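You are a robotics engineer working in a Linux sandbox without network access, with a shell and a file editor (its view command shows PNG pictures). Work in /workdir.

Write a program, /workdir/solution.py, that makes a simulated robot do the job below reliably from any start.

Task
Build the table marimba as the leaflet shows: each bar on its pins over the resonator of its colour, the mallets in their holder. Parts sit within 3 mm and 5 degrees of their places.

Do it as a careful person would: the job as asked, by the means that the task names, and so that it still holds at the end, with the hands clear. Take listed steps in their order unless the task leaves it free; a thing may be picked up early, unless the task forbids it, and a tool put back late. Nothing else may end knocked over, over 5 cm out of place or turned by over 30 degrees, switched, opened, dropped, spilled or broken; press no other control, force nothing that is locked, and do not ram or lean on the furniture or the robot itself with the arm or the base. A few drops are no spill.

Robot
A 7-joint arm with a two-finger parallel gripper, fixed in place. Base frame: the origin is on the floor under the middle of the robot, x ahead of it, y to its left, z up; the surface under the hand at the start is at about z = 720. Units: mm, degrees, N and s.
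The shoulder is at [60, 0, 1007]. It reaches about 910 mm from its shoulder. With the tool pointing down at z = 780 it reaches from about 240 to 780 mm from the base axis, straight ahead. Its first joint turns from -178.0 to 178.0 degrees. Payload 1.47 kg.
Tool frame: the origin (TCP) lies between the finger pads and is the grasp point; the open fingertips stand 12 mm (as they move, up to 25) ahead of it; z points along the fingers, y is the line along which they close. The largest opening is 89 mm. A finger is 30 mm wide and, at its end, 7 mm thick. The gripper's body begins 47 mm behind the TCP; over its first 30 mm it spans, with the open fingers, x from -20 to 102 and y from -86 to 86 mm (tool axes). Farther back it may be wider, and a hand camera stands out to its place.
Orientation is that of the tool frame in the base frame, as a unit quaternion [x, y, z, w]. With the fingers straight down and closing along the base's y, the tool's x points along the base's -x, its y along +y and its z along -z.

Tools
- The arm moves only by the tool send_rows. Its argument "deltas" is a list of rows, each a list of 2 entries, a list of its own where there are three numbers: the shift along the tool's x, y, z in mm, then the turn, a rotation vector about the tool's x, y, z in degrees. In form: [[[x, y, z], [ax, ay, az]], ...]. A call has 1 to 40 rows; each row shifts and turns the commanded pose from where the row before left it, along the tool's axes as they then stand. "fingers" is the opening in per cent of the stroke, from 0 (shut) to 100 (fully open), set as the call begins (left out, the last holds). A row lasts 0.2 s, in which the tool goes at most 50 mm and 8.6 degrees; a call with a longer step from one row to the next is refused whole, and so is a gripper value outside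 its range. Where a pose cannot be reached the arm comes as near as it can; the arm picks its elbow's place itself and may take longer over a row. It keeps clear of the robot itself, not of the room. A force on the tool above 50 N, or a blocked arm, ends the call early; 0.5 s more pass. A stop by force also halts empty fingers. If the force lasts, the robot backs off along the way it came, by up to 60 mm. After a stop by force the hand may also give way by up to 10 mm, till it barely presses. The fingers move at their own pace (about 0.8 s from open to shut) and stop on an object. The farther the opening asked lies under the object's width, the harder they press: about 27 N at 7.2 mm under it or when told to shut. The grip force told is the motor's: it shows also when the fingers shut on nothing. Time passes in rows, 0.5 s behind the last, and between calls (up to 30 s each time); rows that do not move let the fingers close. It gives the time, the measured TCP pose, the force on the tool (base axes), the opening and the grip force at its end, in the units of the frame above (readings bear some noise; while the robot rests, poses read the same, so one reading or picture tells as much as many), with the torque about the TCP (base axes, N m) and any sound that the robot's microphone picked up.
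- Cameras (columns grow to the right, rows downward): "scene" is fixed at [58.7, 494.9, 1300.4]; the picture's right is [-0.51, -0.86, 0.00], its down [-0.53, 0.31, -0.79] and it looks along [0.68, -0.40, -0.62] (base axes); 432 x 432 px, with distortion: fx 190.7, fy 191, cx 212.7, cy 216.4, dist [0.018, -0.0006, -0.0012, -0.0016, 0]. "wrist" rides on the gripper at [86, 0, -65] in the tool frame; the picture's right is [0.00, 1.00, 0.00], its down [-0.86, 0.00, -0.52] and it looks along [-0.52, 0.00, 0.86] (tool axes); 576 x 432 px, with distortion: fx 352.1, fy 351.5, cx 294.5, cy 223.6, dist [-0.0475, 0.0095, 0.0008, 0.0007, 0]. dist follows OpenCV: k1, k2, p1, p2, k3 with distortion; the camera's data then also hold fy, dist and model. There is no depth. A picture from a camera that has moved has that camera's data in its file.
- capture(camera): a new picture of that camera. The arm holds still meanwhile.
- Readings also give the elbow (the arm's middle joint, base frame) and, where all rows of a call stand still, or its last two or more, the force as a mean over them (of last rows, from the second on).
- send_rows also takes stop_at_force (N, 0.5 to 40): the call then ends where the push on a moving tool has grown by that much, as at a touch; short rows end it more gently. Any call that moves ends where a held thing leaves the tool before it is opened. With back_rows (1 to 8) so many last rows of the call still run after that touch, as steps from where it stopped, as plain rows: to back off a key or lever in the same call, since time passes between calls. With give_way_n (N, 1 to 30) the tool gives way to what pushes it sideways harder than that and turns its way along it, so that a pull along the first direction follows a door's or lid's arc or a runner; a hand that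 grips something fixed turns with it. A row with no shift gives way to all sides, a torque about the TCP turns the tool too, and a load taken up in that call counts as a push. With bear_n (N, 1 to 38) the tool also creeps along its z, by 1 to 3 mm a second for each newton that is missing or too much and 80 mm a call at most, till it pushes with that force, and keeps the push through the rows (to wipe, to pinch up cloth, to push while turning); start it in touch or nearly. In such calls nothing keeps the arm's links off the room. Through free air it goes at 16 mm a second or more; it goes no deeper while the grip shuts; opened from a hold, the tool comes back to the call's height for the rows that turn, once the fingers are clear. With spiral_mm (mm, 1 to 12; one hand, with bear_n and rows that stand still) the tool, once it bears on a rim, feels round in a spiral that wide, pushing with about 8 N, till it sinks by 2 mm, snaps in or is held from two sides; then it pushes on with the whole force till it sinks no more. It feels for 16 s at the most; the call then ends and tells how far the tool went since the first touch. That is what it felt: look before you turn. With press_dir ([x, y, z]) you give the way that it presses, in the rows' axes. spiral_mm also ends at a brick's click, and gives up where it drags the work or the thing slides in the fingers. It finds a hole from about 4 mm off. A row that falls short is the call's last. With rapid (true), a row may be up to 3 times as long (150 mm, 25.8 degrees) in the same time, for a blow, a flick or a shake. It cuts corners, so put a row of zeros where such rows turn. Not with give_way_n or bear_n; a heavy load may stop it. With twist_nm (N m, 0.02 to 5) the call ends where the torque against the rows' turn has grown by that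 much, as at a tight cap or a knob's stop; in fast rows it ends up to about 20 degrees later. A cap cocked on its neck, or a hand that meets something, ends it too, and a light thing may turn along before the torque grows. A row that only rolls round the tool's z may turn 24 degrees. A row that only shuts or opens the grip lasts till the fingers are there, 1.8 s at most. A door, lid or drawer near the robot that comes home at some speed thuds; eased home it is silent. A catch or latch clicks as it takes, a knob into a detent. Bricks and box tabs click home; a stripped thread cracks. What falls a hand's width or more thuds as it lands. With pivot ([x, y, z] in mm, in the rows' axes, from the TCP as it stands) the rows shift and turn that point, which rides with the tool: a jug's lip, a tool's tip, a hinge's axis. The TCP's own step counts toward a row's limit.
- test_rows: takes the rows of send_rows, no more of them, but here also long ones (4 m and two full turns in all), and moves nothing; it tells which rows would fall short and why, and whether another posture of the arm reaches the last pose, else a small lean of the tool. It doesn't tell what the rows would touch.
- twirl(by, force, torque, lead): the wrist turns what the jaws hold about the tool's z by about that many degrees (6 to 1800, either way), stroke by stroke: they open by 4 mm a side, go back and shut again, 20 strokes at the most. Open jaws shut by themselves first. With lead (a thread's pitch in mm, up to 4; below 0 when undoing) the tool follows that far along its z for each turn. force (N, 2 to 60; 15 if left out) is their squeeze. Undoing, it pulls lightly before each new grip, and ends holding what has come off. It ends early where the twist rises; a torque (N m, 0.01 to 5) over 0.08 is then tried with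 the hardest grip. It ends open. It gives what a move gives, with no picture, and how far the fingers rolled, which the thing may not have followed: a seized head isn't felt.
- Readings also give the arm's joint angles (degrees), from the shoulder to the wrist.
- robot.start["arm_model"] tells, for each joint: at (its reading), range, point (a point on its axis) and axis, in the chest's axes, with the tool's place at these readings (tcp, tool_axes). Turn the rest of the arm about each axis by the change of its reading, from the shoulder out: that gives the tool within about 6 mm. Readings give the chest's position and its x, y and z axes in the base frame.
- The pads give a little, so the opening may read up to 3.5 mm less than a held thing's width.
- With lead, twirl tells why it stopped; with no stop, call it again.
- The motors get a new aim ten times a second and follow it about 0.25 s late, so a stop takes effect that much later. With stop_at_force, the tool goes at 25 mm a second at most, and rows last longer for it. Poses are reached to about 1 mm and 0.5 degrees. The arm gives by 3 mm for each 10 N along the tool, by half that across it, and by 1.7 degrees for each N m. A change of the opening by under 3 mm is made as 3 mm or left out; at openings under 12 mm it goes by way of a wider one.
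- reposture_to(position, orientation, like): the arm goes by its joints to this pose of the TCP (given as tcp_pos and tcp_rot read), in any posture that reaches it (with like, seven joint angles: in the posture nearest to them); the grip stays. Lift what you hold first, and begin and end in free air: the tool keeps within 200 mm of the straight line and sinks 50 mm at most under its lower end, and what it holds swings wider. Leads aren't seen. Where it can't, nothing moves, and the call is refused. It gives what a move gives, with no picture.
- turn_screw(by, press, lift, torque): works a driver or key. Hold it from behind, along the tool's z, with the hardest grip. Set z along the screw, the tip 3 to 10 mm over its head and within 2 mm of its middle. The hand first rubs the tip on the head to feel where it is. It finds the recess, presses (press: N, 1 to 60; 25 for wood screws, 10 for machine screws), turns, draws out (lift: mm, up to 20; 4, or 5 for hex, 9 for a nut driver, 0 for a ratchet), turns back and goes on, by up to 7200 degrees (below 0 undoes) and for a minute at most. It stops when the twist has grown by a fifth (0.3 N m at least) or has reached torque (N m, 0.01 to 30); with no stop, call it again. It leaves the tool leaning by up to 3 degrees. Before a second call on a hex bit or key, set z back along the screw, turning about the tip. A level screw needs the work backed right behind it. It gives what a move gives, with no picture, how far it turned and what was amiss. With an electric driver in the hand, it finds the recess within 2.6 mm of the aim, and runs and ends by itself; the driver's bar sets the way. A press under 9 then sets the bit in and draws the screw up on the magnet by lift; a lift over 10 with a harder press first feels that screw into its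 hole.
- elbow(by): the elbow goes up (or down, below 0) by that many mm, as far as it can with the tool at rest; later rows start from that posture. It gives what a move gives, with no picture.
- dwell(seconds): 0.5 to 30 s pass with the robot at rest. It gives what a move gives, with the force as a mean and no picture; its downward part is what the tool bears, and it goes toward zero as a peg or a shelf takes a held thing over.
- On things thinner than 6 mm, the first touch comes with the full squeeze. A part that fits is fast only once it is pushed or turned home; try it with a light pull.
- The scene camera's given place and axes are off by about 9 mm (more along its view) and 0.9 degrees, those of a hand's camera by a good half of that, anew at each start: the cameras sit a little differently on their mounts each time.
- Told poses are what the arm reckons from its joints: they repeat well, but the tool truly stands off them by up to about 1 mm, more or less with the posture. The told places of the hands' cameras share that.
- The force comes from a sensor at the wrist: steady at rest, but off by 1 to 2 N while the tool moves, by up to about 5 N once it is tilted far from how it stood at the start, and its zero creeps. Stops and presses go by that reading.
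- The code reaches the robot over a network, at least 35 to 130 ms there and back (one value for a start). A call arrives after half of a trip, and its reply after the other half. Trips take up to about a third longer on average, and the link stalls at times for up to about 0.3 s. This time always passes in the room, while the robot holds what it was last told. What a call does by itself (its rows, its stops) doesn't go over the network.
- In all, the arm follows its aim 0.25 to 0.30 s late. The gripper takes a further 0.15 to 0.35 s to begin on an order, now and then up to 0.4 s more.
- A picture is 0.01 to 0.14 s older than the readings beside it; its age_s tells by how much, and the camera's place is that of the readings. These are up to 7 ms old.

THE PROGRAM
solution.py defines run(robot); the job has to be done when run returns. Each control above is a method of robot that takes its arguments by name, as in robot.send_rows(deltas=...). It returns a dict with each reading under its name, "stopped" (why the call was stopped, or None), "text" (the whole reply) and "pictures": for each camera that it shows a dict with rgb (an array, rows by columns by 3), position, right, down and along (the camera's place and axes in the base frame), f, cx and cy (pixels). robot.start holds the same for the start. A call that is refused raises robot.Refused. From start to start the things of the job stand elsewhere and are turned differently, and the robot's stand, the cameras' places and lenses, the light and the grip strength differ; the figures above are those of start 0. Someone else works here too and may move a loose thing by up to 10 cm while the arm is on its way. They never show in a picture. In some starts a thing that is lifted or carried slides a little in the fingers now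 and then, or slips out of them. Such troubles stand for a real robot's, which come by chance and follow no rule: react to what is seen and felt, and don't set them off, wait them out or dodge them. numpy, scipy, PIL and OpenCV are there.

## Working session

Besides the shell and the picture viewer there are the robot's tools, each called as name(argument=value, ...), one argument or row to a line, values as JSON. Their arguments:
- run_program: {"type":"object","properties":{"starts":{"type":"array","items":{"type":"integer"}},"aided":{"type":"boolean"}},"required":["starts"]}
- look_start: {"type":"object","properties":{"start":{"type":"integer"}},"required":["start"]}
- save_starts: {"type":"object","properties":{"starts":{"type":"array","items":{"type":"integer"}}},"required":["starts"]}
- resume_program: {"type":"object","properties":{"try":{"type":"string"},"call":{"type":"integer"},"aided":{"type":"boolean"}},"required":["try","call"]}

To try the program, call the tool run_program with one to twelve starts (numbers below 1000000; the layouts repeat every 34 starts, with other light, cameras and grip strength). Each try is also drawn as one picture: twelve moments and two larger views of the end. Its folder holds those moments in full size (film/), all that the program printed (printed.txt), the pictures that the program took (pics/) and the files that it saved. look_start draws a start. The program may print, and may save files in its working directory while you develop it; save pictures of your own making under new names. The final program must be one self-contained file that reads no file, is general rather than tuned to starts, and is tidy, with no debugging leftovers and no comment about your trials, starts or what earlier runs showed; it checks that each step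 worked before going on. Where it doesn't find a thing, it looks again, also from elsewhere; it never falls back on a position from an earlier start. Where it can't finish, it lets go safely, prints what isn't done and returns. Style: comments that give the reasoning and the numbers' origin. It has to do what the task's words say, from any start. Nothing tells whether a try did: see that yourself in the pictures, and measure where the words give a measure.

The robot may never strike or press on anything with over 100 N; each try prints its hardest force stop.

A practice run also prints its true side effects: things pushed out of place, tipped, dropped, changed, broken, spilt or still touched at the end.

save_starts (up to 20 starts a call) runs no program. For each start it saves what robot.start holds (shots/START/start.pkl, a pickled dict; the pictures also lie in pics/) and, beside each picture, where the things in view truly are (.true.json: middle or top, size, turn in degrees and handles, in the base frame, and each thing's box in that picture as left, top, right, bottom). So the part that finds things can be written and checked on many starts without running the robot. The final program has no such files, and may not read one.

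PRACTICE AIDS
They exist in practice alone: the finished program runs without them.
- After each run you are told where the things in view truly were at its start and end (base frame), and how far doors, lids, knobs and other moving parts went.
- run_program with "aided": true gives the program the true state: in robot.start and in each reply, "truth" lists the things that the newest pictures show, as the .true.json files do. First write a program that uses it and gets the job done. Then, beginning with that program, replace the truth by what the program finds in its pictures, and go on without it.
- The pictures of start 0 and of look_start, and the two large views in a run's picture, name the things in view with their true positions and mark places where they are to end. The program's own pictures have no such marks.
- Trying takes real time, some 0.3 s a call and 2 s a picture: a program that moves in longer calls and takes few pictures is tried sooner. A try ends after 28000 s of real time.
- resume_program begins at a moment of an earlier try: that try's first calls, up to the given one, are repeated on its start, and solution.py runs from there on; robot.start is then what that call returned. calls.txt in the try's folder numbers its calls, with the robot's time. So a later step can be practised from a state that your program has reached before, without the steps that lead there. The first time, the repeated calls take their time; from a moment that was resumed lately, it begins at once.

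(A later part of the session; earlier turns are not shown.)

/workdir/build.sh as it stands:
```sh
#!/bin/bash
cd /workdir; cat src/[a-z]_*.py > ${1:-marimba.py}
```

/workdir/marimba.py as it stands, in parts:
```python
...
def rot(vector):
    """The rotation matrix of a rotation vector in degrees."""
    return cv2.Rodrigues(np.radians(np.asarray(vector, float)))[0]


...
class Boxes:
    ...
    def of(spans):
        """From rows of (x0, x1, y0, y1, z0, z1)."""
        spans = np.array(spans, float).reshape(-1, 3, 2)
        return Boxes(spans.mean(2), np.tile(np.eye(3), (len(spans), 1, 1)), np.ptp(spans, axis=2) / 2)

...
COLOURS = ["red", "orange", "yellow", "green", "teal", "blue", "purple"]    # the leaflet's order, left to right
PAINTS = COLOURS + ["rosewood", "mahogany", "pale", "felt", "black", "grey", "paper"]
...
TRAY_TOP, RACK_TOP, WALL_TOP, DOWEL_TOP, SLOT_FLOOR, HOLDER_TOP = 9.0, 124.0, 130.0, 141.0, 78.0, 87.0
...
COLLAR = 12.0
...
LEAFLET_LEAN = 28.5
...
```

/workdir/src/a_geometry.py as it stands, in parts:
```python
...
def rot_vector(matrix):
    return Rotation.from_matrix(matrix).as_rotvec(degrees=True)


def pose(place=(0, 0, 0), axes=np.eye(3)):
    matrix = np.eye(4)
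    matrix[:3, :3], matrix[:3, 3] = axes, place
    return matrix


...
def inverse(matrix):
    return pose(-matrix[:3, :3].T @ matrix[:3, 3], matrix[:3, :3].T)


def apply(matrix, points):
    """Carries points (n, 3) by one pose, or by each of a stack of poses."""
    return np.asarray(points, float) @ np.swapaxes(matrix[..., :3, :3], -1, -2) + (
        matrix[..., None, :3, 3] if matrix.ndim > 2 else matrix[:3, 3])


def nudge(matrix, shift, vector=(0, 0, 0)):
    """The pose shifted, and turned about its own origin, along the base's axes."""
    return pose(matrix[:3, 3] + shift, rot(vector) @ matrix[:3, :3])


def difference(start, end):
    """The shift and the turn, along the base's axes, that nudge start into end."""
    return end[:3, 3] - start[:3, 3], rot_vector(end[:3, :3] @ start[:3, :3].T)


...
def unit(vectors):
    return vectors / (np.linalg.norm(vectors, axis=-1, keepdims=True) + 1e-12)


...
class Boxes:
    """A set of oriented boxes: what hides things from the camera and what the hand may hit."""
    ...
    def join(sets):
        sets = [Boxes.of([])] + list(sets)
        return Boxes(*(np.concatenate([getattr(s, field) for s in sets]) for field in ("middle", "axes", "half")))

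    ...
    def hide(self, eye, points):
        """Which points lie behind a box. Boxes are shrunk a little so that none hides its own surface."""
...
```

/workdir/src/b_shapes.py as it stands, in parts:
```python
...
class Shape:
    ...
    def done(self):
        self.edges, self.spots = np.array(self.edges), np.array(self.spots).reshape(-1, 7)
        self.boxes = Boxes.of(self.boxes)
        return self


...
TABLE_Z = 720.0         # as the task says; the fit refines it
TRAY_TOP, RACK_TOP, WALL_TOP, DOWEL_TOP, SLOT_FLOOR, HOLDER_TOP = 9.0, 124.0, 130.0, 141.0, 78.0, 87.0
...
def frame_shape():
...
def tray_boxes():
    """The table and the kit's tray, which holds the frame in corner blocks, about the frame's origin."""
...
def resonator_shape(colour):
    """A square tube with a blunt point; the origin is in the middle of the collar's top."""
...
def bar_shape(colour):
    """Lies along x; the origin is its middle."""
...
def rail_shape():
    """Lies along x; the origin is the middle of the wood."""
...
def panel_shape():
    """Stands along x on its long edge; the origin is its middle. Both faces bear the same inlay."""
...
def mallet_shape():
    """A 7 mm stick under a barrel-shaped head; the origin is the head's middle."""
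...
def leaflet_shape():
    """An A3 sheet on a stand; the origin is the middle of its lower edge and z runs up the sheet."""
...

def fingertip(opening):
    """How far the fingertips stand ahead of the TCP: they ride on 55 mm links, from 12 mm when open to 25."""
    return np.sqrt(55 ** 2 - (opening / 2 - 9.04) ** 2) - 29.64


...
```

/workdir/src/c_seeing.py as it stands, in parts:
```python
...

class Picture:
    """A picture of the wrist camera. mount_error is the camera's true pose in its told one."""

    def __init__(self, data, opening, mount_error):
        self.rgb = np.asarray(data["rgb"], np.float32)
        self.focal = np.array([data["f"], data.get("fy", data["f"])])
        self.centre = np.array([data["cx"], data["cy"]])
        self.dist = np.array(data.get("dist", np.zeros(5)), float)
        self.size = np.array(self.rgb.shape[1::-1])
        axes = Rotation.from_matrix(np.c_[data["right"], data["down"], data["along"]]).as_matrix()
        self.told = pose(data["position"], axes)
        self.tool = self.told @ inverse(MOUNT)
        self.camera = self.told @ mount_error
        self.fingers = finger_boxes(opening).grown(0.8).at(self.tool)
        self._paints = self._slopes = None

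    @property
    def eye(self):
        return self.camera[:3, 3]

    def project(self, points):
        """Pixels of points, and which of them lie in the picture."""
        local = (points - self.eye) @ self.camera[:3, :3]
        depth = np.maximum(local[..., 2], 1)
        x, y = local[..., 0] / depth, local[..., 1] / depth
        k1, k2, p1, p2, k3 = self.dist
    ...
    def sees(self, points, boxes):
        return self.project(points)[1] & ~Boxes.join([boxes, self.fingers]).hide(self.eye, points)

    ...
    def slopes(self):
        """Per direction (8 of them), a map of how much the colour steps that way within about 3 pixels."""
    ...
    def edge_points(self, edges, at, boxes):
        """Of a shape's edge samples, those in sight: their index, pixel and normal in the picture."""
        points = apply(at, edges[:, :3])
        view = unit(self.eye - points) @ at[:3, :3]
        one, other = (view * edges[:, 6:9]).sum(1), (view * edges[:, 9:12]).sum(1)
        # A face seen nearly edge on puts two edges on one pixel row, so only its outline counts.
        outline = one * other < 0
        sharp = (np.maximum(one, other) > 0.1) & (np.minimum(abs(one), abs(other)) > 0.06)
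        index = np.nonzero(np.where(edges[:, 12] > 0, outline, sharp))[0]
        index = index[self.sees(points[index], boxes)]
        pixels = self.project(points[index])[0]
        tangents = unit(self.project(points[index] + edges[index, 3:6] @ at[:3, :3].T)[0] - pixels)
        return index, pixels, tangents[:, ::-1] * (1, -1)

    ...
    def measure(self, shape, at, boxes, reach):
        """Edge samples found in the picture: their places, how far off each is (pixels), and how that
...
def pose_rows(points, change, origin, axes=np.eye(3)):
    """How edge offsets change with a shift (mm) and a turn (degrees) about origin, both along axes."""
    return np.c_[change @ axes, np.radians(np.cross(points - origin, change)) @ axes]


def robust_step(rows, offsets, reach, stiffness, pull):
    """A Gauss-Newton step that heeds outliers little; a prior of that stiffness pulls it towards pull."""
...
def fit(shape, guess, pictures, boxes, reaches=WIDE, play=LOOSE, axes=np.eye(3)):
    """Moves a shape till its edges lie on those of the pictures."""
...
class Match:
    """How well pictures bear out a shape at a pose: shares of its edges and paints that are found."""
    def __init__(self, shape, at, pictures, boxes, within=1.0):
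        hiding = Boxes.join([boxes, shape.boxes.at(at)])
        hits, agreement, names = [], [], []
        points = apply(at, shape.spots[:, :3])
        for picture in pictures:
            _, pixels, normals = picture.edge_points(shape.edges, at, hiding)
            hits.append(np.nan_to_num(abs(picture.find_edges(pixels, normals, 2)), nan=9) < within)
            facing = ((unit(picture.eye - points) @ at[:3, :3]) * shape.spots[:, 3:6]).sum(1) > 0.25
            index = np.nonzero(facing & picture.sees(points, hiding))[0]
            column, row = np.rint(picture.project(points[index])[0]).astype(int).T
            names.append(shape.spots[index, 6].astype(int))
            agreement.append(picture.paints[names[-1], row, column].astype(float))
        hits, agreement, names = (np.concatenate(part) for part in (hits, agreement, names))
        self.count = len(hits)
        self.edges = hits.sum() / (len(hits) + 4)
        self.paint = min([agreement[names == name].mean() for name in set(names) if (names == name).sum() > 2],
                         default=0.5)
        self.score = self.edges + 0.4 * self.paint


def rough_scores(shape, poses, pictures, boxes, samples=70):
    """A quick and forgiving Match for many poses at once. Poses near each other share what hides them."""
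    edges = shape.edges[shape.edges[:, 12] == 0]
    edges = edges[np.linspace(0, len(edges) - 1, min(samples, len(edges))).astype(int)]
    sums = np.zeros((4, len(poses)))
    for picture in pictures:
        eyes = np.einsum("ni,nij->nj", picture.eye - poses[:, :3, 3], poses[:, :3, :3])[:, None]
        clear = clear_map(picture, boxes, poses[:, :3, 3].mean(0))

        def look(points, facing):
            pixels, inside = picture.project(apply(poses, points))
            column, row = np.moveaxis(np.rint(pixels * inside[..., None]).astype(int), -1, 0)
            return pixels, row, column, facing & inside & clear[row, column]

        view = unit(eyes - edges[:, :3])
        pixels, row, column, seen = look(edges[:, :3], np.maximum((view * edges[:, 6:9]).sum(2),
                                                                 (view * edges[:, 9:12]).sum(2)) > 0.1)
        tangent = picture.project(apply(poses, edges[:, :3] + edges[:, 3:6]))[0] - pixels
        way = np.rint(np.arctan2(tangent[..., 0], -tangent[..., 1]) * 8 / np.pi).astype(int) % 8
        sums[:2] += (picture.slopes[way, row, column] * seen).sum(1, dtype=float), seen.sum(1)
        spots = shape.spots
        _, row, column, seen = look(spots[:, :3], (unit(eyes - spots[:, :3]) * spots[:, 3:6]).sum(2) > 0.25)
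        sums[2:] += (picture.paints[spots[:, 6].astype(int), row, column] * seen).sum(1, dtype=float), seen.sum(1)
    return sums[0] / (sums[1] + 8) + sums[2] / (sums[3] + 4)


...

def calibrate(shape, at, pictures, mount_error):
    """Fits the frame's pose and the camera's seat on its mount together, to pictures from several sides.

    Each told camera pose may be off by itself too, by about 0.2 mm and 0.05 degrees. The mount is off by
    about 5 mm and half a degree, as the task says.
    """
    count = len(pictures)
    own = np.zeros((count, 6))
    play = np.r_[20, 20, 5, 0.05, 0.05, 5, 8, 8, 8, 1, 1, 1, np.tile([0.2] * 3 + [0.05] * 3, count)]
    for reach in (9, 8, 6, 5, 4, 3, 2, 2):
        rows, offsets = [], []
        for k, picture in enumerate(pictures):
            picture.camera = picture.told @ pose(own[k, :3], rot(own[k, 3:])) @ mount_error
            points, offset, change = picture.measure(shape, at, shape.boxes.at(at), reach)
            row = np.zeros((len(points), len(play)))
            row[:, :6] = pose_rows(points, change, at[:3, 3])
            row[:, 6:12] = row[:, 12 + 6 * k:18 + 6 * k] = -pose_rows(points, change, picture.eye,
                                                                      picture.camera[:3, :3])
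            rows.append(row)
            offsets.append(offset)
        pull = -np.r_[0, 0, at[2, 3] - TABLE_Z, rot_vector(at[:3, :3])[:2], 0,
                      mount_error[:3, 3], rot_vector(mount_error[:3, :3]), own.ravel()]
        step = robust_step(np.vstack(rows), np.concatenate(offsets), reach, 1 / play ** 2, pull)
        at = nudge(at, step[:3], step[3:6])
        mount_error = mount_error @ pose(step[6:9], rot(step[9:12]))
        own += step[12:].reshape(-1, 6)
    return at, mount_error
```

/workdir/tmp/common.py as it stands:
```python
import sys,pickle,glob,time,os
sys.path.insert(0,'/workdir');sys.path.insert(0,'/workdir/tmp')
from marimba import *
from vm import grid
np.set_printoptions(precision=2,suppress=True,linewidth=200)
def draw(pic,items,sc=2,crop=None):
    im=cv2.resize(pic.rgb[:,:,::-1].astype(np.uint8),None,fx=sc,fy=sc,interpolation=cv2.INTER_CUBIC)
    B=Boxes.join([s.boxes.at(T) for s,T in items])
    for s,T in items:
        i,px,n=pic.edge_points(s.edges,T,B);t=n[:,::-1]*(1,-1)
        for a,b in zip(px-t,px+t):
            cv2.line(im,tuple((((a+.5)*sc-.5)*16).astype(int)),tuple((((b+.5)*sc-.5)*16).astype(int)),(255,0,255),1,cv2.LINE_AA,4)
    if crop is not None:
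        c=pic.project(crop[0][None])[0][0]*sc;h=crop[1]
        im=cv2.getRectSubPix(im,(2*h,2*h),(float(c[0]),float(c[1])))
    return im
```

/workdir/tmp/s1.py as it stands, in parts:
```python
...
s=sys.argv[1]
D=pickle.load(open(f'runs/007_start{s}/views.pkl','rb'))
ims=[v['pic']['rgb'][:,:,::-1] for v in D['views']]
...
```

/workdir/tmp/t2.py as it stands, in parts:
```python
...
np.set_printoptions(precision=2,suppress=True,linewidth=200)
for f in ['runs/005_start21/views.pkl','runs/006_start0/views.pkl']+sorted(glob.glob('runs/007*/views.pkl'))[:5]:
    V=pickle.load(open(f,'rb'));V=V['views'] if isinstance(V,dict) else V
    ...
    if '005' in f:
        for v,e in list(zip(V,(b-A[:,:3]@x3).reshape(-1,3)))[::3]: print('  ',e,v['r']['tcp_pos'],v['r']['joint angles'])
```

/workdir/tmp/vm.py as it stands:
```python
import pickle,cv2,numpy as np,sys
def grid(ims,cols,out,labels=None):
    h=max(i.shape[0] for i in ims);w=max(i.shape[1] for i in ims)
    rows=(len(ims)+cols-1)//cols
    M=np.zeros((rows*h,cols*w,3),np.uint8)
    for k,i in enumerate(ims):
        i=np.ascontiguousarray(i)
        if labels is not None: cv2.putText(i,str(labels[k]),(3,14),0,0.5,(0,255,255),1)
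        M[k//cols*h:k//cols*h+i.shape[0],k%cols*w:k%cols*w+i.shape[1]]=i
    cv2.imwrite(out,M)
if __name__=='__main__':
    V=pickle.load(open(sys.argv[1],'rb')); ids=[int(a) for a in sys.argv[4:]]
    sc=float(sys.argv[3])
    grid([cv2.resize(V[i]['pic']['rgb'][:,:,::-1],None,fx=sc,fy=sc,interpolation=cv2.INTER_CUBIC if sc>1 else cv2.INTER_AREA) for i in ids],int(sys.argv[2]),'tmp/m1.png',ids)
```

View /workdir/tmp/o.png

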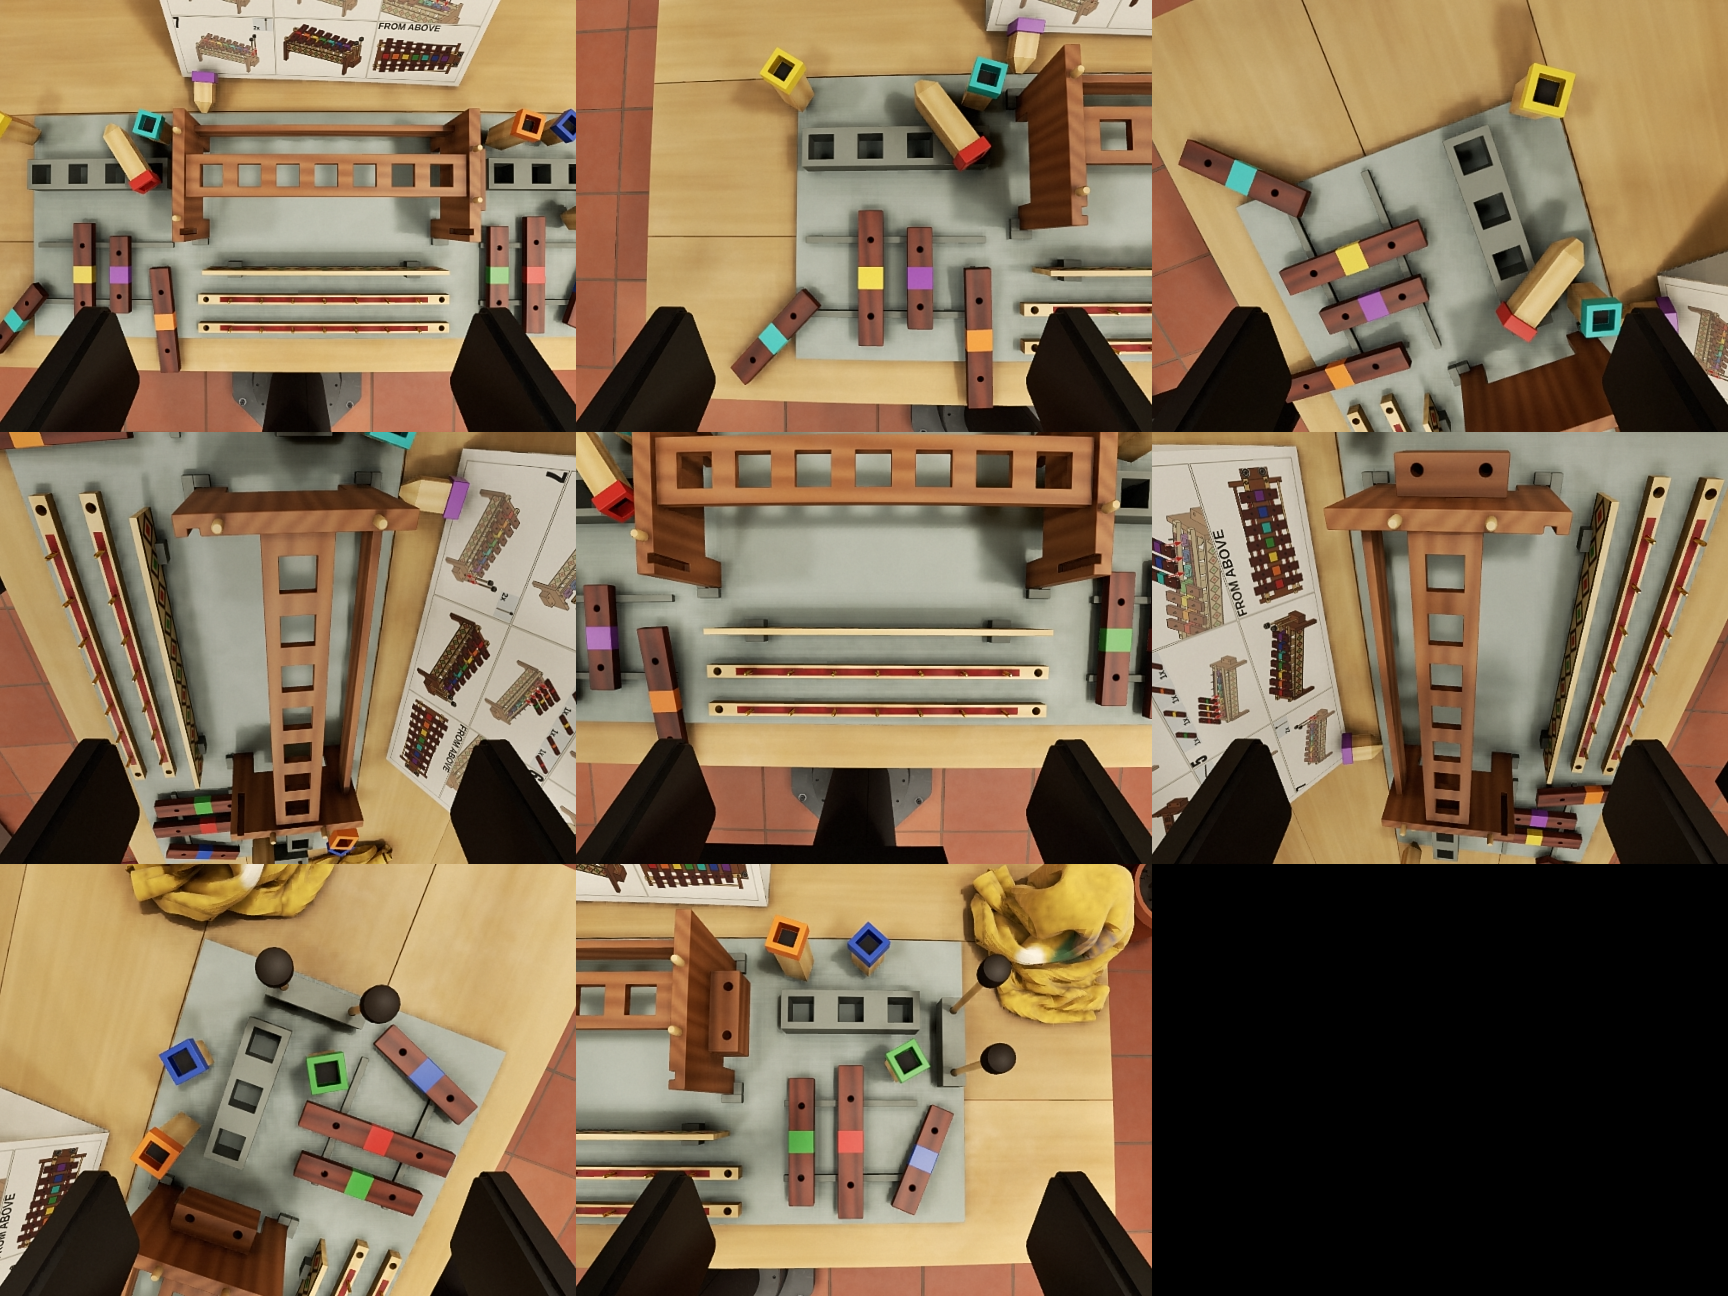

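```bash
cd /workdir; python - <<'E'
import re
s=open('src/c_seeing.py').read()
i=s.index('def rough_scores'); j=s.index('def calibrate')
new='''class Search:
    """A quick and forgiving Match for many poses at once, all of them about the given height."""

    def __init__(self, shape, pictures, boxes, height):
        self.shape, self.pictures, self.boxes = shape, pictures, boxes
        samples = 200 if shape.edges[:, 12].all() else 80       # of a round thing's edges few show at a time
        self.edges = shape.edges[np.random.default_rng(0).permutation(len(shape.edges))[:samples]]
        self.clear = [picture.clear_down_to(height + 35, boxes) for picture in pictures]

    def scores(self, poses):
        if len(poses) > 2000:
            return np.concatenate([self.scores(poses[k:k + 2000]) for k in range(0, len(poses), 2000)])
        edges, spots, sums = self.edges, self.shape.spots, np.zeros((4, len(poses)))
        for picture, clear in zip(self.pictures, self.clear):
            eyes = np.einsum("ni,nij->nj", picture.eye - poses[:, :3, 3], poses[:, :3, :3])[:, None]

            def look(points, facing):
                pixels, inside = picture.project(apply(poses, points))
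                column, row = np.moveaxis(np.rint(pixels * inside[..., None]).astype(int), -1, 0)
                return pixels, row, column, facing & inside & clear[row, column]

            pixels, row, column, seen = look(edges[:, :3], edges_showing(edges, eyes))
            tangent = picture.project(apply(poses, edges[:, :3] + edges[:, 3:6]))[0] - pixels
            way = np.rint(np.arctan2(tangent[..., 0], -tangent[..., 1]) * 8 / np.pi).astype(int) % 8
            sums[:2] += (picture.slopes[way, row, column] * seen).sum(1, dtype=float), seen.sum(1)
            _, row, column, seen = look(spots[:, :3], spots_showing(spots, eyes))
            sums[2:] += (picture.paints[spots[:, 6].astype(int), row, column] * seen).sum(1, dtype=float), seen.sum(1)
        return sums[0] / (sums[1] + 8) + sums[2] / (sums[3] + 4)

    def best(self, poses, spread=(4, 4, 4, 6, 6, 6), keep=5):
        """The best few of the guesses that differ, each bettered by random trials (spread: mm, degrees)."""
        corners = apply(poses, self.shape.corners)
        scores, chosen = self.scores(poses), []
        while len(chosen) < keep and scores.max() > 0:
            chosen.append(scores.argmax())
            scores[np.linalg.norm(corners - corners[chosen[-1]], axis=2).max(1) < 15] = 0
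        poses, random = poses[chosen or [0]], np.random.default_rng(0)
        for scale in (1, 1, 0.6, 0.35):
            steps = random.normal(size=(60, 6)) * spread * scale
            steps[0] = 0
            trials = np.repeat(poses[:, None], len(steps), 1)
            trials[..., :3, :3] = Rotation.from_rotvec(steps[:, 3:], degrees=True).as_matrix() @ trials[..., :3, :3]
            trials[..., :3, 3] += steps[:, :3]
            scores = self.scores(trials.reshape(-1, 4, 4)).reshape(len(poses), -1)
            poses = trials[np.arange(len(poses)), scores.argmax(1)]
        return poses[np.argsort(-scores.max(1))], -np.sort(-scores.max(1))


def spread_over(places, turns):
    """Every one of the places with every one of the rotation matrices."""
    poses = np.tile(np.eye(4), (len(places), len(turns), 1, 1))
    poses[..., :3, :3], poses[..., :3, 3] = np.array(turns), np.array(places)[:, None]
    return poses.reshape(-1, 4, 4)


def lattice(*values):
    return np.array(list(itertools.product(*values)), float)


def find_frame(picture, near, reach, yaws):
    """The frame's pose as one picture has it, looked for within reach of a pose, and its Match."""
    steps = np.arange(-reach, reach + 1, 4.0)
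    search = Search(FRAME, [picture], NOTHING, TABLE_Z + RACK_TOP)
    guesses = spread_over(near[:3, 3] + lattice(steps, steps, [0]), [rot(yaw * Z) @ near[:3, :3] for yaw in yaws])
    fits = [fit(FRAME, guess, [picture], NOTHING, play=(10, 10, 10, 0.7, 0.7, 2))
            for guess in search.best(guesses, (3, 3, 5, 0, 0, 1), keep=3)[0]]
    return max(((at, Match(FRAME, at, [picture], NOTHING)) for at in fits), key=lambda pair: pair[1].score)


'''
cal='''def calibrate(at, pictures):
    """Fits the frame's pose and the camera's seat on its mount together, to pictures from several sides.

    Each told camera pose may be off by itself too, by about 0.2 mm and 0.05 degrees. The mount is off by
    about 5 mm and half a degree, as the task says: too far for the edge search, so each picture is first
    lined up with the frame by itself. Gives the pose and the mount's error, or None.
    """
    used, own, mount_error = [], [], np.eye(4)
    for picture in pictures:
        picture.camera = picture.told
        seen_at, match = find_frame(picture, at, 24, [0])
        if match.edges > 0.75 and match.count > 120:
            error = inverse(picture.told) @ at @ inverse(seen_at) @ picture.told
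            used.append(picture)
            own.append(np.r_[error[:3, 3], rot_vector(error[:3, :3])])
    if len(used) < 3:
        return None
    own = np.array(own)
    play = np.r_[20, 20, 5, 0.05, 0.05, 5, 8, 8, 8, 1, 1, 1, np.tile([0.2] * 3 + [0.05] * 3, len(used))]
    for reach in (4, 4, 3, 3, 2, 2):
        rows, offsets = [], []
        for k, picture in enumerate(used):
            picture.camera = picture.told @ pose(own[k, :3], rot(own[k, 3:])) @ mount_error
            points, offset, change = picture.measure(FRAME, at, FRAME.boxes.at(at), reach)
            row = np.zeros((len(points), len(play)))
            row[:, :6] = pose_rows(points, change, at[:3, 3])
            row[:, 6:12] = row[:, 12 + 6 * k:18 + 6 * k] = -pose_rows(points, change, picture.eye,
                                                                      picture.camera[:3, :3])
            rows.append(row)
            offsets.append(offset)
        pull = -np.r_[0, 0, at[2, 3] - TABLE_Z, rot_vector(at[:3, :3])[:2], 0,
                      mount_error[:3, 3], rot_vector(mount_error[:3, :3]), own.ravel()]
        step = robust_step(np.vstack(rows), np.concatenate(offsets), reach, 1 / play ** 2, pull)
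        at = nudge(at, step[:3], step[3:6])
        mount_error = mount_error @ pose(step[6:9], rot(step[9:12]))
        own += step[12:].reshape(-1, 6)
    for picture in pictures:
        picture.camera = picture.told @ mount_error
    return (at, mount_error) if Match(FRAME, at, used, NOTHING).edges > 0.8 else None
'''
s=s[:i]+new+cal
s=s.replace('''        points = apply(at, edges[:, :3])
        view = unit(self.eye - points) @ at[:3, :3]
        one, other = (view * edges[:, 6:9]).sum(1), (view * edges[:, 9:12]).sum(1)
        # A face seen nearly edge on puts two edges on one pixel row, so only its outline counts.
        outline = one * other < 0
        sharp = (np.maximum(one, other) > 0.1) & (np.minimum(abs(one), abs(other)) > 0.06)
        index = np.nonzero(np.where(edges[:, 12] > 0, outline, sharp))[0]
''','''        points = apply(at, edges[:, :3])
        index = np.nonzero(edges_showing(edges, apply(inverse(at), self.eye)))[0]
''')
s=s.replace('''class Picture:''','''def edges_showing(edges, eye):
    """Which edge samples face the eye. A face seen edge on puts two edges on one pixel row: those are left out."""
    view = unit(eye - edges[:, :3])
    one, other = (view * edges[:, 6:9]).sum(-1), (view * edges[:, 9:12]).sum(-1)
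    sharp = (np.maximum(one, other) > 0.1) & (np.minimum(abs(one), abs(other)) > 0.06)
    return np.where(edges[:, 12] > 0, one * other < 0, sharp)


def spots_showing(spots, eye):
    return (unit(eye - spots[:, :3]) * spots[:, 3:6]).sum(-1) > 0.25


class Picture:''')
s=s.replace('''            facing = ((unit(picture.eye - points) @ at[:3, :3]) * shape.spots[:, 3:6]).sum(1) > 0.25
''','''            facing = spots_showing(shape.spots, apply(inverse(at), picture.eye))
''')
s=s.replace('''    @property
    def paints(self):''','''    def clear_down_to(self, height, boxes):
        """The pixels through which the camera sees down to a height, worked out on an 8 pixel grid."""
        columns, rows = np.meshgrid(*(np.arange(4, size, 8) for size in self.size))
        rays = self.rays(np.c_[columns.ravel(), rows.ravel()])
        ends = self.eye + rays * np.clip((height - self.eye[2]) / np.minimum(rays[:, 2:], -0.1), 1, None)
        clear = ~Boxes.join([boxes, self.fingers]).hide(self.eye, ends).reshape(columns.shape)
        return cv2.resize(clear.astype(np.uint8), tuple(self.size), interpolation=cv2.INTER_NEAREST) > 0

    @property
    def paints(self):''')
open('src/c_seeing.py','w').write(s)
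s=open('src/b_shapes.py').read()
s=s.replace('''        self.boxes = Boxes.of(self.boxes)
        return self''','''        self.boxes = Boxes.of(self.boxes)
        self.corners = np.array(list(itertools.product(*zip(self.edges[:, :3].min(0), self.edges[:, :3].max(0)))))
        return self''')
s=s.replace('''def fingertip(opening):''','''FRAME, LEAFLET, NOTHING = frame_shape(), leaflet_shape(), Boxes.of([])


def fingertip(opening):''')
open('src/b_shapes.py','w').write(s)
E
./build.sh; cat > tmp/t3.py <<'E'
from common import *
for f in sorted(glob.glob('runs/007*/views.pkl')):
    D=pickle.load(open(f,'rb'));P=[Picture(v['pic'],88.7,np.eye(4)) for v in D['views']]
    t=time.time()
    T0,m0=find_frame(P[0],pose((560,0,720)),160,[0])
    t1=time.time()
    r=calibrate(pose([*T0[:2,3],720],rot(rot_vector(T0[:3,:3])[2]*Z)),P)
    if r is None: print(f,'fail');continue
    T,E=r
    m=Match(FRAME,T,P,NOTHING)
    print(f[5:16],T0[:3,3]-D['F'],round(m0.edges,2),m0.count,T[:3,3]-D['F'],rot_vector(T[:3,:3]),E[:3,3],rot_vector(E[:3,:3]),round(m.edges,2),round(m.paint,2),round(t1-t,1),round(time.time()-t1,1))
    pickle.dump((T,E),open(f.replace('views','cal'),'wb'))
E
python tmp/t3.py
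```

```text
007_start11 [  3.89  -0.48 721.53] 0.98 323 [ -0.07  -0.11 721.28] [0.02 0.01 0.05] [ 0.36  2.99 -0.04] [-0.1  -0.11 -0.4 ] 0.97 0.98 0.6 3.3
007_start15 [ -2.62  -1.85 722.46] 0.96 323 [ -0.65   0.48 719.84] [-0.01  0.02  0.06] [-0.52 -0.58  2.47] [ 0.16 -0.18  0.01] 0.97 0.99 0.6 2.9
007_start17 [ -3.33   5.7  716.7 ] 0.98 351 [ -1.03  -0.59 720.65] [ 0.01  0.02 -0.07] [ 3.67 -1.52 -3.67] [0.04 0.25 0.36] 0.98 1.0 0.6 3.1
007_start20 [ -3.94  -2.07 728.29] 0.98 358 [ -0.19  -0.41 721.03] [ 0.03  0.04 -0.07] [ 1.09 -6.45  6.81] [-0.36 -0.42  0.69] 0.97 1.0 0.8 3.4
007_start23 [ -4.09   2.74 715.5 ] 0.97 355 [  1.01   0.05 719.69] [ 0.05 -0.   -0.  ] [ 0.77 -1.57 -4.05] [0.38 0.17 0.11] 0.96 0.94 0.6 3.6
007_start27 [  1.4   -3.02 728.45] 0.98 310 [  0.41  -0.19 720.56] [-0.    0.   -0.08] [-1.79 -2.32  8.03] [-0.34 -0.1  -0.08] 0.98 0.96 0.7 4.1
007_start29 [  1.75  -2.53 735.96] 0.97 339 [  0.45  -0.17 718.49] [-0.02  0.03  0.04] [ 0.51  1.5  16.96] [-0.01 -0.29 -0.04] 0.95 0.99 0.8 4.7
007_start3/ [  6.16 -11.27 716.24] 0.98 333 [ -1.35  -1.21 719.46] [ 0.    0.03 -0.1 ] [-8.53  2.83 -3.07] [-0.48 -0.11  0.09] 0.97 0.95 0.7 3.9
007_start30 [  0.1    6.42 718.79] 0.97 355 [  0.07  -0.09 720.14] [ 0.01  0.03 -0.02] [ 2.1   0.87 -1.59] [0.07 0.37 0.77] 0.98 0.88 1.1 5.3
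007_start32 [ -3.17  -6.55 717.95] 0.97 366 [ -2.    -0.77 719.07] [-0.04  0.05  0.05] [-0.73  1.72 -0.49] [ 0.2  -0.52  0.28] 0.89 1.0 0.6 3.5
007_start5/ [  0.29  -2.39 723.02] 0.98 351 [  0.09   0.16 719.52] [ 0.03 -0.01  0.12] [-3.51 -2.14  2.9 ] [-0.24  0.11  0.14] 0.97 0.98 0.5 3.3
007_start8/ [ -2.88   8.23 722.32] 0.98 375 [  0.02  -0.69 720.34] [-0.    0.02 -0.06] [ 4.26 -2.02  1.32] [0.02 0.43 0.24] 0.98 0.94 0.6 3.3
```

```bash
cd /workdir; cat > tmp/t4.py <<'E'
from common import *
for s in sys.argv[1:]:
    f=f'runs/007_start{s}/views.pkl'
    D=pickle.load(open(f,'rb'));T,E=pickle.load(open(f.replace('views','cal'),'rb'));P=[Picture(v['pic'],88.7,E) for v in D['views']]
    print(s,P[0].focal,P[0].centre,P[0].dist)
    for p,v in zip(P,D['views']):
        m=Match(FRAME,T,[p],NOTHING); A=fit(FRAME,T,[p],NOTHING,play=(3,3,3,.1,.1,1)); m2=Match(FRAME,A,[p],NOTHING)
        print(m.count,round(m.edges,2),round(m2.edges,2),*difference(T,A),v['pic'].get('age_s'),np.array(v['r']['joint angles']))
E
python tmp/t4.py 32 3
```

```text
32 [352.1 351.5] [294.5 223.6] [-0.05  0.01  0.    0.    0.  ]
366 0.96 0.97 [-0.6  -0.33  0.11] [-0.01  0.01  0.01] 0.086 [  0.3 -33.5  -0.2 126.1  -0.1  56.3   0.2]
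97 0.29 0.91 [ 1.29 -1.57  0.14] [-0.02  0.02 -0.11] 0.094 [ 47.2  -1.    6.5 112.7 -33.6  49.9  72.4]
23 0.52 0.8 [ 0.23 -0.91  0.16] [ 0.  -0.  -0.1] 0.09 [ 39.4  22.8   0.1  85.2   9.8  56.1 -35. ]
307 0.91 0.96 [ 0.35 -0.61  0.22] [-0.07  0.04  0.03] 0.087 [ 28.8   6.4  -4.6 100.6  -4.2  67.8 -64. ]
350 0.91 0.96 [-0.7   0.04 -0.17] [-0.01  0.04  0.02] 0.07 [  -0.5   -9.7   -0.6  116.7   15.3   69.  -161.4]
314 0.92 0.93 [ 0.29 -0.46  0.13] [-0.03  0.03 -0.02] 0.07 [ 12.3 -43.    0.7 150.9  -6.7  47.5  16.5]
357 0.93 0.93 [-0.06  0.   -0.22] [-0.03  0.04 -0.01] 0.085 [ -7.5  -0.9  -2.7 109.5   3.3  65.5  78.3]
124 0.92 0.91 [ 0.7   0.68 -0.8 ] [ 0.    0.   -0.15] 0.076 [-25.3   5.4  -1.  105.4 -16.2  54.9  51.4]
203 0.8 0.93 [ 0.19  1.27 -0.95] [ 0.05  0.02 -0.01] 0.079 [-39.5 -21.4  -0.8 134.2  28.6  42.5 -58.2]
3 [352.1 351.5] [294.5 223.6] [-0.05  0.01  0.    0.    0.  ]
333 0.98 0.98 [-0.14 -0.52 -0.2 ] [-0.   -0.02  0.04] 0.051 [  1.1 -33.6  -0.8 126.2  -0.6  56.4   0.4]
96 0.73 0.93 [ 0.84 -0.88 -0.3 ] [0.   0.01 0.01] 0.044 [ 52.5 -14.2   2.6 126.2 -33.3  50.5  73.5]
34 0.89 0.87 [ 0.39 -0.42 -0.01] [0. 0. 0.] 0.042 [ 38.    8.5   1.1 104.5  10.2  51.  -36.6]
307 0.97 0.96 [ 0.13 -0.24  0.13] [ 0.    0.02 -0.04] 0.025 [ 27.6  -6.4  -6.  115.3  -5.1  65.5 -66.2]
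341 0.95 0.98 [-0.62  0.3  -0.28] [-0.01  0.02  0.01] 0.053 [  -6.9  -18.3   -1.8  124.3   15.4   72.1 -168.3]
312 0.97 0.98 [ 0.03 -0.31  0.1 ] [-0.02  0.04  0.06] 0.042 [  3.5 -57.6   0.4 157.7  -1.7  54.8   4.6]
362 0.96 0.97 [0.34 0.18 0.2 ] [ 0.02  0.03 -0.09] 0.044 [-16.8  -8.   -0.9 117.1   4.   65.3  70.6]
127 0.96 0.95 [0.13 0.25 0.03] [-0.    0.   -0.02] 0.026 [-24.5   1.8  -9.9 110.5 -13.8  51.4  42.9]
205 0.96 0.96 [ 0.11  0.81 -0.67] [ 0.02  0.02 -0.01] 0.031 [-48.8 -20.8  -2.6 132.7  32.1  48.4 -69.8]
```

```bash
cd /workdir; python - <<'E'
s=open('src/c_seeing.py').read()
s=s.replace("Each told camera pose may be off by itself too, by about 0.2 mm and 0.05 degrees. The mount is off by\n    about 5 mm and half a degree, as the task says: too far for the edge search, so each picture is first\n    lined up with the frame by itself.","Each told camera pose may be off by itself too, by up to a millimetre. The mount is off by about 5 mm\n    and half a degree, as the task says: too far for the edge search, so each picture is first lined up\n    with the frame by itself.")
s=s.replace("np.tile([0.2] * 3 + [0.05] * 3, len(used))","np.tile([0.4] * 3 + [0.07] * 3, len(used))")
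s=s.replace("match.count > 120","match.count > 80")
s=s.replace('''    for picture in pictures:
        picture.camera = picture.told @ mount_error
    return''','''    for picture in pictures:
        if picture not in used:
            picture.camera = picture.told @ mount_error
    return''')
open('src/c_seeing.py','w').write(s)
E
cat > src/d_finding.py <<'E'
# ----------------------------------------------------------------------------------------------- finding


class Part:
    """One of the kit's loose parts: its shape, where it was last seen (or None) and whether it is built in."""

    def __init__(self, kind, shape, colour=None):
        self.kind, self.shape, self.colour = kind, shape, colour
        self.name = f"{colour} {kind}" if colour in COLOURS else kind
        self.at, self.done = None, False

    def ways_to_lie(self):
        """Rotations that the part may rest in, near enough for a search to take over."""
        if self.kind == "bar":
            return [rot(yaw * Z) @ rot(pitch * Y) @ rot(roll * X)
                    for yaw, pitch, roll in lattice(range(0, 180, 9), (-9, 0, 9), (-22, 0, 22, 90))]
        rolls = range(0, 90, 15) if self.kind == "resonator" else [0]
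        standing = [rot(tip * X) @ rot(roll * Z) for tip in (0, 180) for roll in rolls]
        return standing + [rot(yaw * Z) @ rot(tilt * Y) for yaw, tilt in lattice(range(0, 360, 10), (8, 72, 88, 104))]


def colour_seeds(paint, pictures, boxes, around, reach):
    """Points within reach of a place where the pictures agree on a patch of a paint, the likeliest first."""
    index = PAINTS.index(paint)
    maps = [cv2.blur(picture.paints[index].astype(np.float32), (9, 9)) for picture in pictures]
    heights = TABLE_Z + np.arange(6, 230, 4.0)
    seeds = []
    for picture in pictures:
        patches = cv2.morphologyEx((picture.paints[index] > 0.5).astype(np.uint8), cv2.MORPH_CLOSE, np.ones((3, 3)))
        _, _, stats, middles = cv2.connectedComponentsWithStats(patches)
        for (_, _, width, height, area), middle in zip(stats[1:], middles[1:]):
            ray = picture.rays(middle)[0]
            depth = (heights - picture.eye[2]) / min(ray[2], -0.1)
            points = picture.eye + depth[:, None] * ray
            scale = depth / picture.focal[0]
            # A band, a collar or a head shows as a patch 12 to 70 mm across.
            size = max(width, height) * scale
            able = (area * scale ** 2 > 70) & (size > 12) & (size < 70) & (depth > 60) & (
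                np.linalg.norm(points[:, :2] - around[:2], axis=1) < reach)
            if not able.any():
                continue
            points = points[able]
            votes = np.zeros((2, len(points)))
            for other, paints in zip(pictures, maps):
                seen = other.sees(points, boxes)
                column, row = np.rint(other.project(points)[0] * seen[:, None]).astype(int).T
                votes += cv2.dilate(paints, np.ones((9, 9)))[row, column] * seen, seen
            seeds += zip(votes[0] / (votes[1] + 0.5), points)
    chosen = []
    for merit, point in sorted(seeds, key=lambda seed: -seed[0]):
        if merit > 0.2 and all(np.linalg.norm(point - other) > 14 for other in chosen):
            chosen.append(point)
    return chosen[:8]


def line_guesses(part, pictures, around, reach):
    """Poses of a rail or the panel along each long straight edge in the pictures."""
    # Each way to lie: the roll about the part's length, its middle's height and its upper edges' height.
    ways = [(0, 7, 14), (90, 7, 14), (-90, 7, 14)] if part.kind == "rail" else [(0, 24, 48), (90, 3, 6)]
    guesses = []
    for picture in pictures:
        outline = cv2.Canny(cv2.GaussianBlur(picture.rgb, (0, 0), 0.8).astype(np.uint8), 50, 110)
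        lines = cv2.HoughLinesP(outline, 1, np.pi / 360, 50, minLineLength=70, maxLineGap=8)
        for ends, (roll, middle, top), floor in itertools.product([] if lines is None else lines, ways, (0, TRAY_TOP)):
            rays = picture.rays(ends)
            one, other = picture.eye + rays * (TABLE_Z + floor + top - picture.eye[2]) / np.minimum(rays[:, 2:], -0.1)
            slack = (part.shape.length - np.linalg.norm(other - one)) / 2
            if not -10 < slack < 130:
                continue
            along = unit(other - one)
            axes = np.c_[along, np.cross(Z, along), Z]
            side = abs(part.shape.corners[0] @ rot(roll * X)[1]) if roll else abs(part.shape.corners[0, 1])
            offsets = lattice(np.arange(-max(slack, 0) - 4, max(slack, 0) + 5, 8), (-side, side), [middle - top])
            guesses.append(spread_over((one + other) / 2 + offsets @ axes.T, [axes @ rot(roll * X)]))
    guesses = np.concatenate(guesses) if guesses else np.zeros((0, 4, 4))
    return guesses[np.linalg.norm(guesses[:, :2, 3] - around[:2], axis=1) < reach]


def nearest_views(pictures, place, boxes, most=3):
    """The nearest few pictures that have a clear sight of a place."""
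    probe = place + lattice((-15, 15), (-15, 15), [15])
    able = [picture for picture in pictures if picture.sees(probe, boxes).sum() > 1]
    return sorted(able, key=lambda picture: np.linalg.norm(picture.eye - place))[:most]


def find(part, pictures, boxes, around, reach):
    """Every pose within reach of a place that the pictures bear out for a part, with its Match; the best first."""
    if part.kind in ("rail", "panel"):
        guesses = line_guesses(part, pictures, around, reach)
        groups = [(guesses, pictures, (5, 5, 2, 1, 1, 1))] if len(guesses) else []
    else:
        groups = []
        for seed in colour_seeds(part.colour, pictures, boxes, around, reach):
            guesses = spread_over([seed - 5 * Z], part.ways_to_lie())
            if part.kind == "resonator":
                guesses = guesses @ pose(COLLAR / 2 * Z)
            groups.append((guesses, nearest_views(pictures, seed, boxes), (4, 4, 4, 6, 6, 6)))
    rough = []
    for guesses, views, spread in groups:
        guesses = guesses[apply(guesses, part.shape.boxes.middle)[..., 2].min(1) > TABLE_Z - 10]
        if len(guesses) and views:
            search = Search(part.shape, views, boxes, np.median(guesses[:, 2, 3]))
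            rough += zip(*search.best(guesses, spread, 12 if len(groups) == 1 else 4))
    found = []
    for guess, _ in sorted(rough, key=lambda pair: -pair[1])[:10]:
        views = nearest_views(pictures, guess[:3, 3], boxes, 4)
        if views:
            at = fit(part.shape, guess, views, boxes)
            found.append((at, Match(part.shape, at, views, boxes)))
    return sorted(found, key=lambda pair: -pair[1].score)


def find_leaflet(frame, pictures):
    """The leaflet stands behind the frame and leans away from it. Gives its pose and its Match."""
    boxes = FRAME.boxes.at(frame)
    guesses = frame @ spread_over(lattice(np.arange(90, 330, 8), np.arange(-300, 301, 10), [0]),
                                  [rot(yaw * Z) @ rot(LEAFLET_LEAN * Y) for yaw in range(-24, 25, 3)])
    guess = Search(LEAFLET, pictures, boxes, TABLE_Z).best(guesses, (4, 4, 1, 0, 0, 1), 4)[0][0]
    at = fit(LEAFLET, guess, pictures, boxes, play=(10, 10, 3, 0.3, 2, 5))
    return at, Match(LEAFLET, at, pictures, boxes, within=2)


def kit():
    return ([Part("resonator", resonator_shape(colour), colour) for colour in COLOURS] +
            [Part("panel", panel_shape())] + [Part("rail", rail_shape()) for _ in range(2)] +
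            [Part("bar", bar_shape(colour), colour) for colour in COLOURS] +
            [Part("mallet", mallet_shape(), "black") for _ in range(2)])


E
./build.sh; python tmp/t3.py | cut -c1-160; cat > tmp/t5.py <<'E'
from common import *
for s in sys.argv[1:]:
    f=f'runs/007_start{s}/views.pkl'
    D=pickle.load(open(f,'rb'));P=[Picture(v['pic'],88.7,np.eye(4)) for v in D['views']]
    T,E=calibrate(pickle.load(open(f.replace('views','cal'),'rb'))[0],P)
    tr={}
    for v in D['views']:
        for t in (v['truth']['things'] if isinstance(v['truth'],dict) else v['truth']): tr.setdefault(t['name'],set()).add(tuple(t['centre']))
    B=Boxes.join([FRAME.boxes.at(T),tray_boxes().at(T)])
    t=time.time();L,m=find_leaflet(T,P[:1]+P[3:4]+P[-3:-2]);print(s,'leaflet',L[:3,3]-T[:3,3],rot_vector(L[:3,:3]),round(m.edges,2),round(m.paint,2),m.count,round(time.time()-t,1))
    items=[(FRAME,T),(LEAFLET,L)]
    for part in kit():
        if part.name in [getattr(i[0],'name',0) for i in items]: continue
        t=time.time()
        F=find(part,P,B,T[:3,3],700)
        if not F: print(part.name,'none');continue
        at,m=F[0]; part.shape.name=part.name
        c=apply(at,part.shape.corners).mean(0)
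        names=[n for n in tr if part.kind in n and (part.colour not in COLOURS or part.colour in n)]
        err=min([np.array(x)-c for n in names for x in tr[n]],key=np.linalg.norm,default=None)
        others=[(a,mm) for a,mm in F[1:] if np.linalg.norm(a[:3,3]-at[:3,3])>12]
        items.append((part.shape,at))
        if part.kind in('rail','mallet') and others: items.append((part.shape,others[0][0]))
        print(f'{part.name:17}',err,f'{m.edges:.2f} {m.paint:.2f} {m.count}','| next',[f'{mm.edges:.2f} {mm.paint:.2f}' for a,mm in others[:2]],round(time.time()-t,1))
    pickle.dump([(getattr(a,'name',''),b) for a,b in items],open(f.replace('views','found'),'wb'))
    grid([draw(p,items,1.5) for p in (P[1],P[-1],P[0],P[-4])],2,'tmp/o.png')
E
python tmp/t5.py 29
```

```text
007_start11 [  3.89  -0.48 721.53] 0.98 323 [  0.01  -0.14 721.11] [0.01 0.01 0.04] [0.3  2.92 0.07] [-0.1  -0.1  -0.39] 0.98 0.99 0.7 3.7
007_start15 [ -2.62  -1.85 722.46] 0.96 323 [ -0.63   0.47 719.85] [-0.    0.02  0.05] [-0.54 -0.53  2.41] [ 0.17 -0.19  0.01] 0.97 0.99 0.5 3.1
007_start17 [ -3.33   5.7  716.7 ] 0.98 351 [ -0.81  -0.5  719.93] [ 0.    0.02 -0.04] [ 3.7  -1.8  -3.06] [0.06 0.24 0.32] 0.98 1.0 0.6 3.6
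007_start20 [ -3.94  -2.07 728.29] 0.98 358 [ -0.07  -0.37 720.66] [ 0.02  0.04 -0.05] [ 1.13 -6.58  7.08] [-0.35 -0.43  0.67] 0.97 1.0 0.6 3.8
007_start23 [ -4.09   2.74 715.5 ] 0.97 355 [  0.93   0.02 719.88] [ 0.03  0.   -0.02] [ 0.72 -1.37 -4.25] [0.4  0.17 0.13] 0.97 0.94 0.6 3.9
007_start27 [  1.4   -3.02 728.45] 0.98 310 [  0.46  -0.2  720.27] [-0.01  0.01 -0.03] [-1.93 -2.37  8.25] [-0.32 -0.08 -0.12] 0.98 0.96 0.6 4.1
007_start29 [  1.75  -2.53 735.96] 0.97 339 [  0.55  -0.16 718.71] [-0.01  0.03  0.06] [ 0.48  1.77 16.68] [ 0.03 -0.27 -0.05] 0.97 0.98 1.1 4.0
007_start3/ [  6.16 -11.27 716.24] 0.98 333 [ -1.27  -1.25 719.56] [ 0.01  0.03 -0.13] [-8.52  2.93 -3.14] [-0.47 -0.12  0.11] 0.98 0.95 0.7 4.2
007_start30 [  0.1    6.42 718.79] 0.97 355 [  0.12  -0.09 720.02] [ 0.    0.03 -0.02] [ 2.12  0.86 -1.51] [0.08 0.37 0.77] 0.98 0.88 0.8 4.6
007_start32 [ -3.17  -6.55 717.95] 0.97 366 [ -1.88  -0.83 719.47] [-0.02  0.05 -0.03] [-0.47  2.02 -0.78] [ 0.22 -0.57  0.35] 0.95 1.0 0.6 3.5
007_start5/ [  0.29  -2.39 723.02] 0.98 351 [  0.04   0.1  719.8 ] [ 0.02 -0.01  0.09] [-3.41 -1.94  2.62] [-0.23  0.09  0.17] 0.98 0.98 0.7 4.2
007_start8/ [ -2.88   8.23 722.32] 0.98 375 [  0.09  -0.69 720.13] [-0.    0.02 -0.03] [ 4.29 -2.09  1.49] [0.02 0.43 0.21] 0.98 0.94 0.6 3.2
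29 leaflet [160.31  -0.75   4.72] [ 0.41 29.37 -2.01] 0.93 0.92 158 3.2
red resonator     [-0.44 -0.46  0.27] 0.86 0.97 479 | next [] 3.4
orange resonator  [-0.44  0.18  0.27] 0.97 0.97 348 | next ['0.56 0.46', '0.45 0.53'] 8.8
yellow resonator  [-23.27 -41.48 -16.64] 0.38 0.88 230 | next ['0.37 0.83', '0.56 0.30'] 1.9
green resonator   [-123.81  231.36   58.99] 0.54 0.36 57 | next ['0.52 0.33', '0.50 0.40'] 1.2
teal resonator    [ 0.23  0.07 -0.06] 0.94 0.94 237 | next ['0.35 0.70', '0.30 0.67'] 1.5
blue resonator    [-0.2   0.27  0.45] 0.86 0.72 319 | next ['0.27 0.65', '0.43 0.00'] 1.4
purple resonator  [ 1.2  -0.16  0.88] 0.83 0.69 252 | next ['0.54 0.64', '0.53 0.64'] 1.6
panel             [0.02 0.2  2.13] 0.98 1.00 308 | next ['0.84 1.00', '0.81 1.00'] 17.7
rail              [-0.49  0.25  3.79] 0.99 0.99 814 | next ['0.98 0.99', '0.87 0.76'] 22.5
red bar           [-0.8   0.03  0.18] 0.96 1.00 375 | next [] 3.6
orange bar        [-0.49  0.52 -0.58] 0.98 0.97 477 | next [] 9.2
yellow bar        [0.19 0.81 0.14] 0.96 0.94 359 | next [] 2.2
green bar         [-0.77  0.05  0.41] 0.98 1.00 446 | next [] 1.4
teal bar          [ 0.26  0.48 -0.44] 0.97 0.99 306 | next [] 1.9
blue bar          [-1.09  0.5   0.35] 0.96 0.90 296 | next [] 1.6
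purple bar        [-0.03  0.88 -0.26] 0.95 0.99 349 | next [] 1.8
mallet            [ 139.02 -486.83   76.82] 0.72 0.89 133 | next ['0.44 0.73', '0.32 0.93'] 15.2
```

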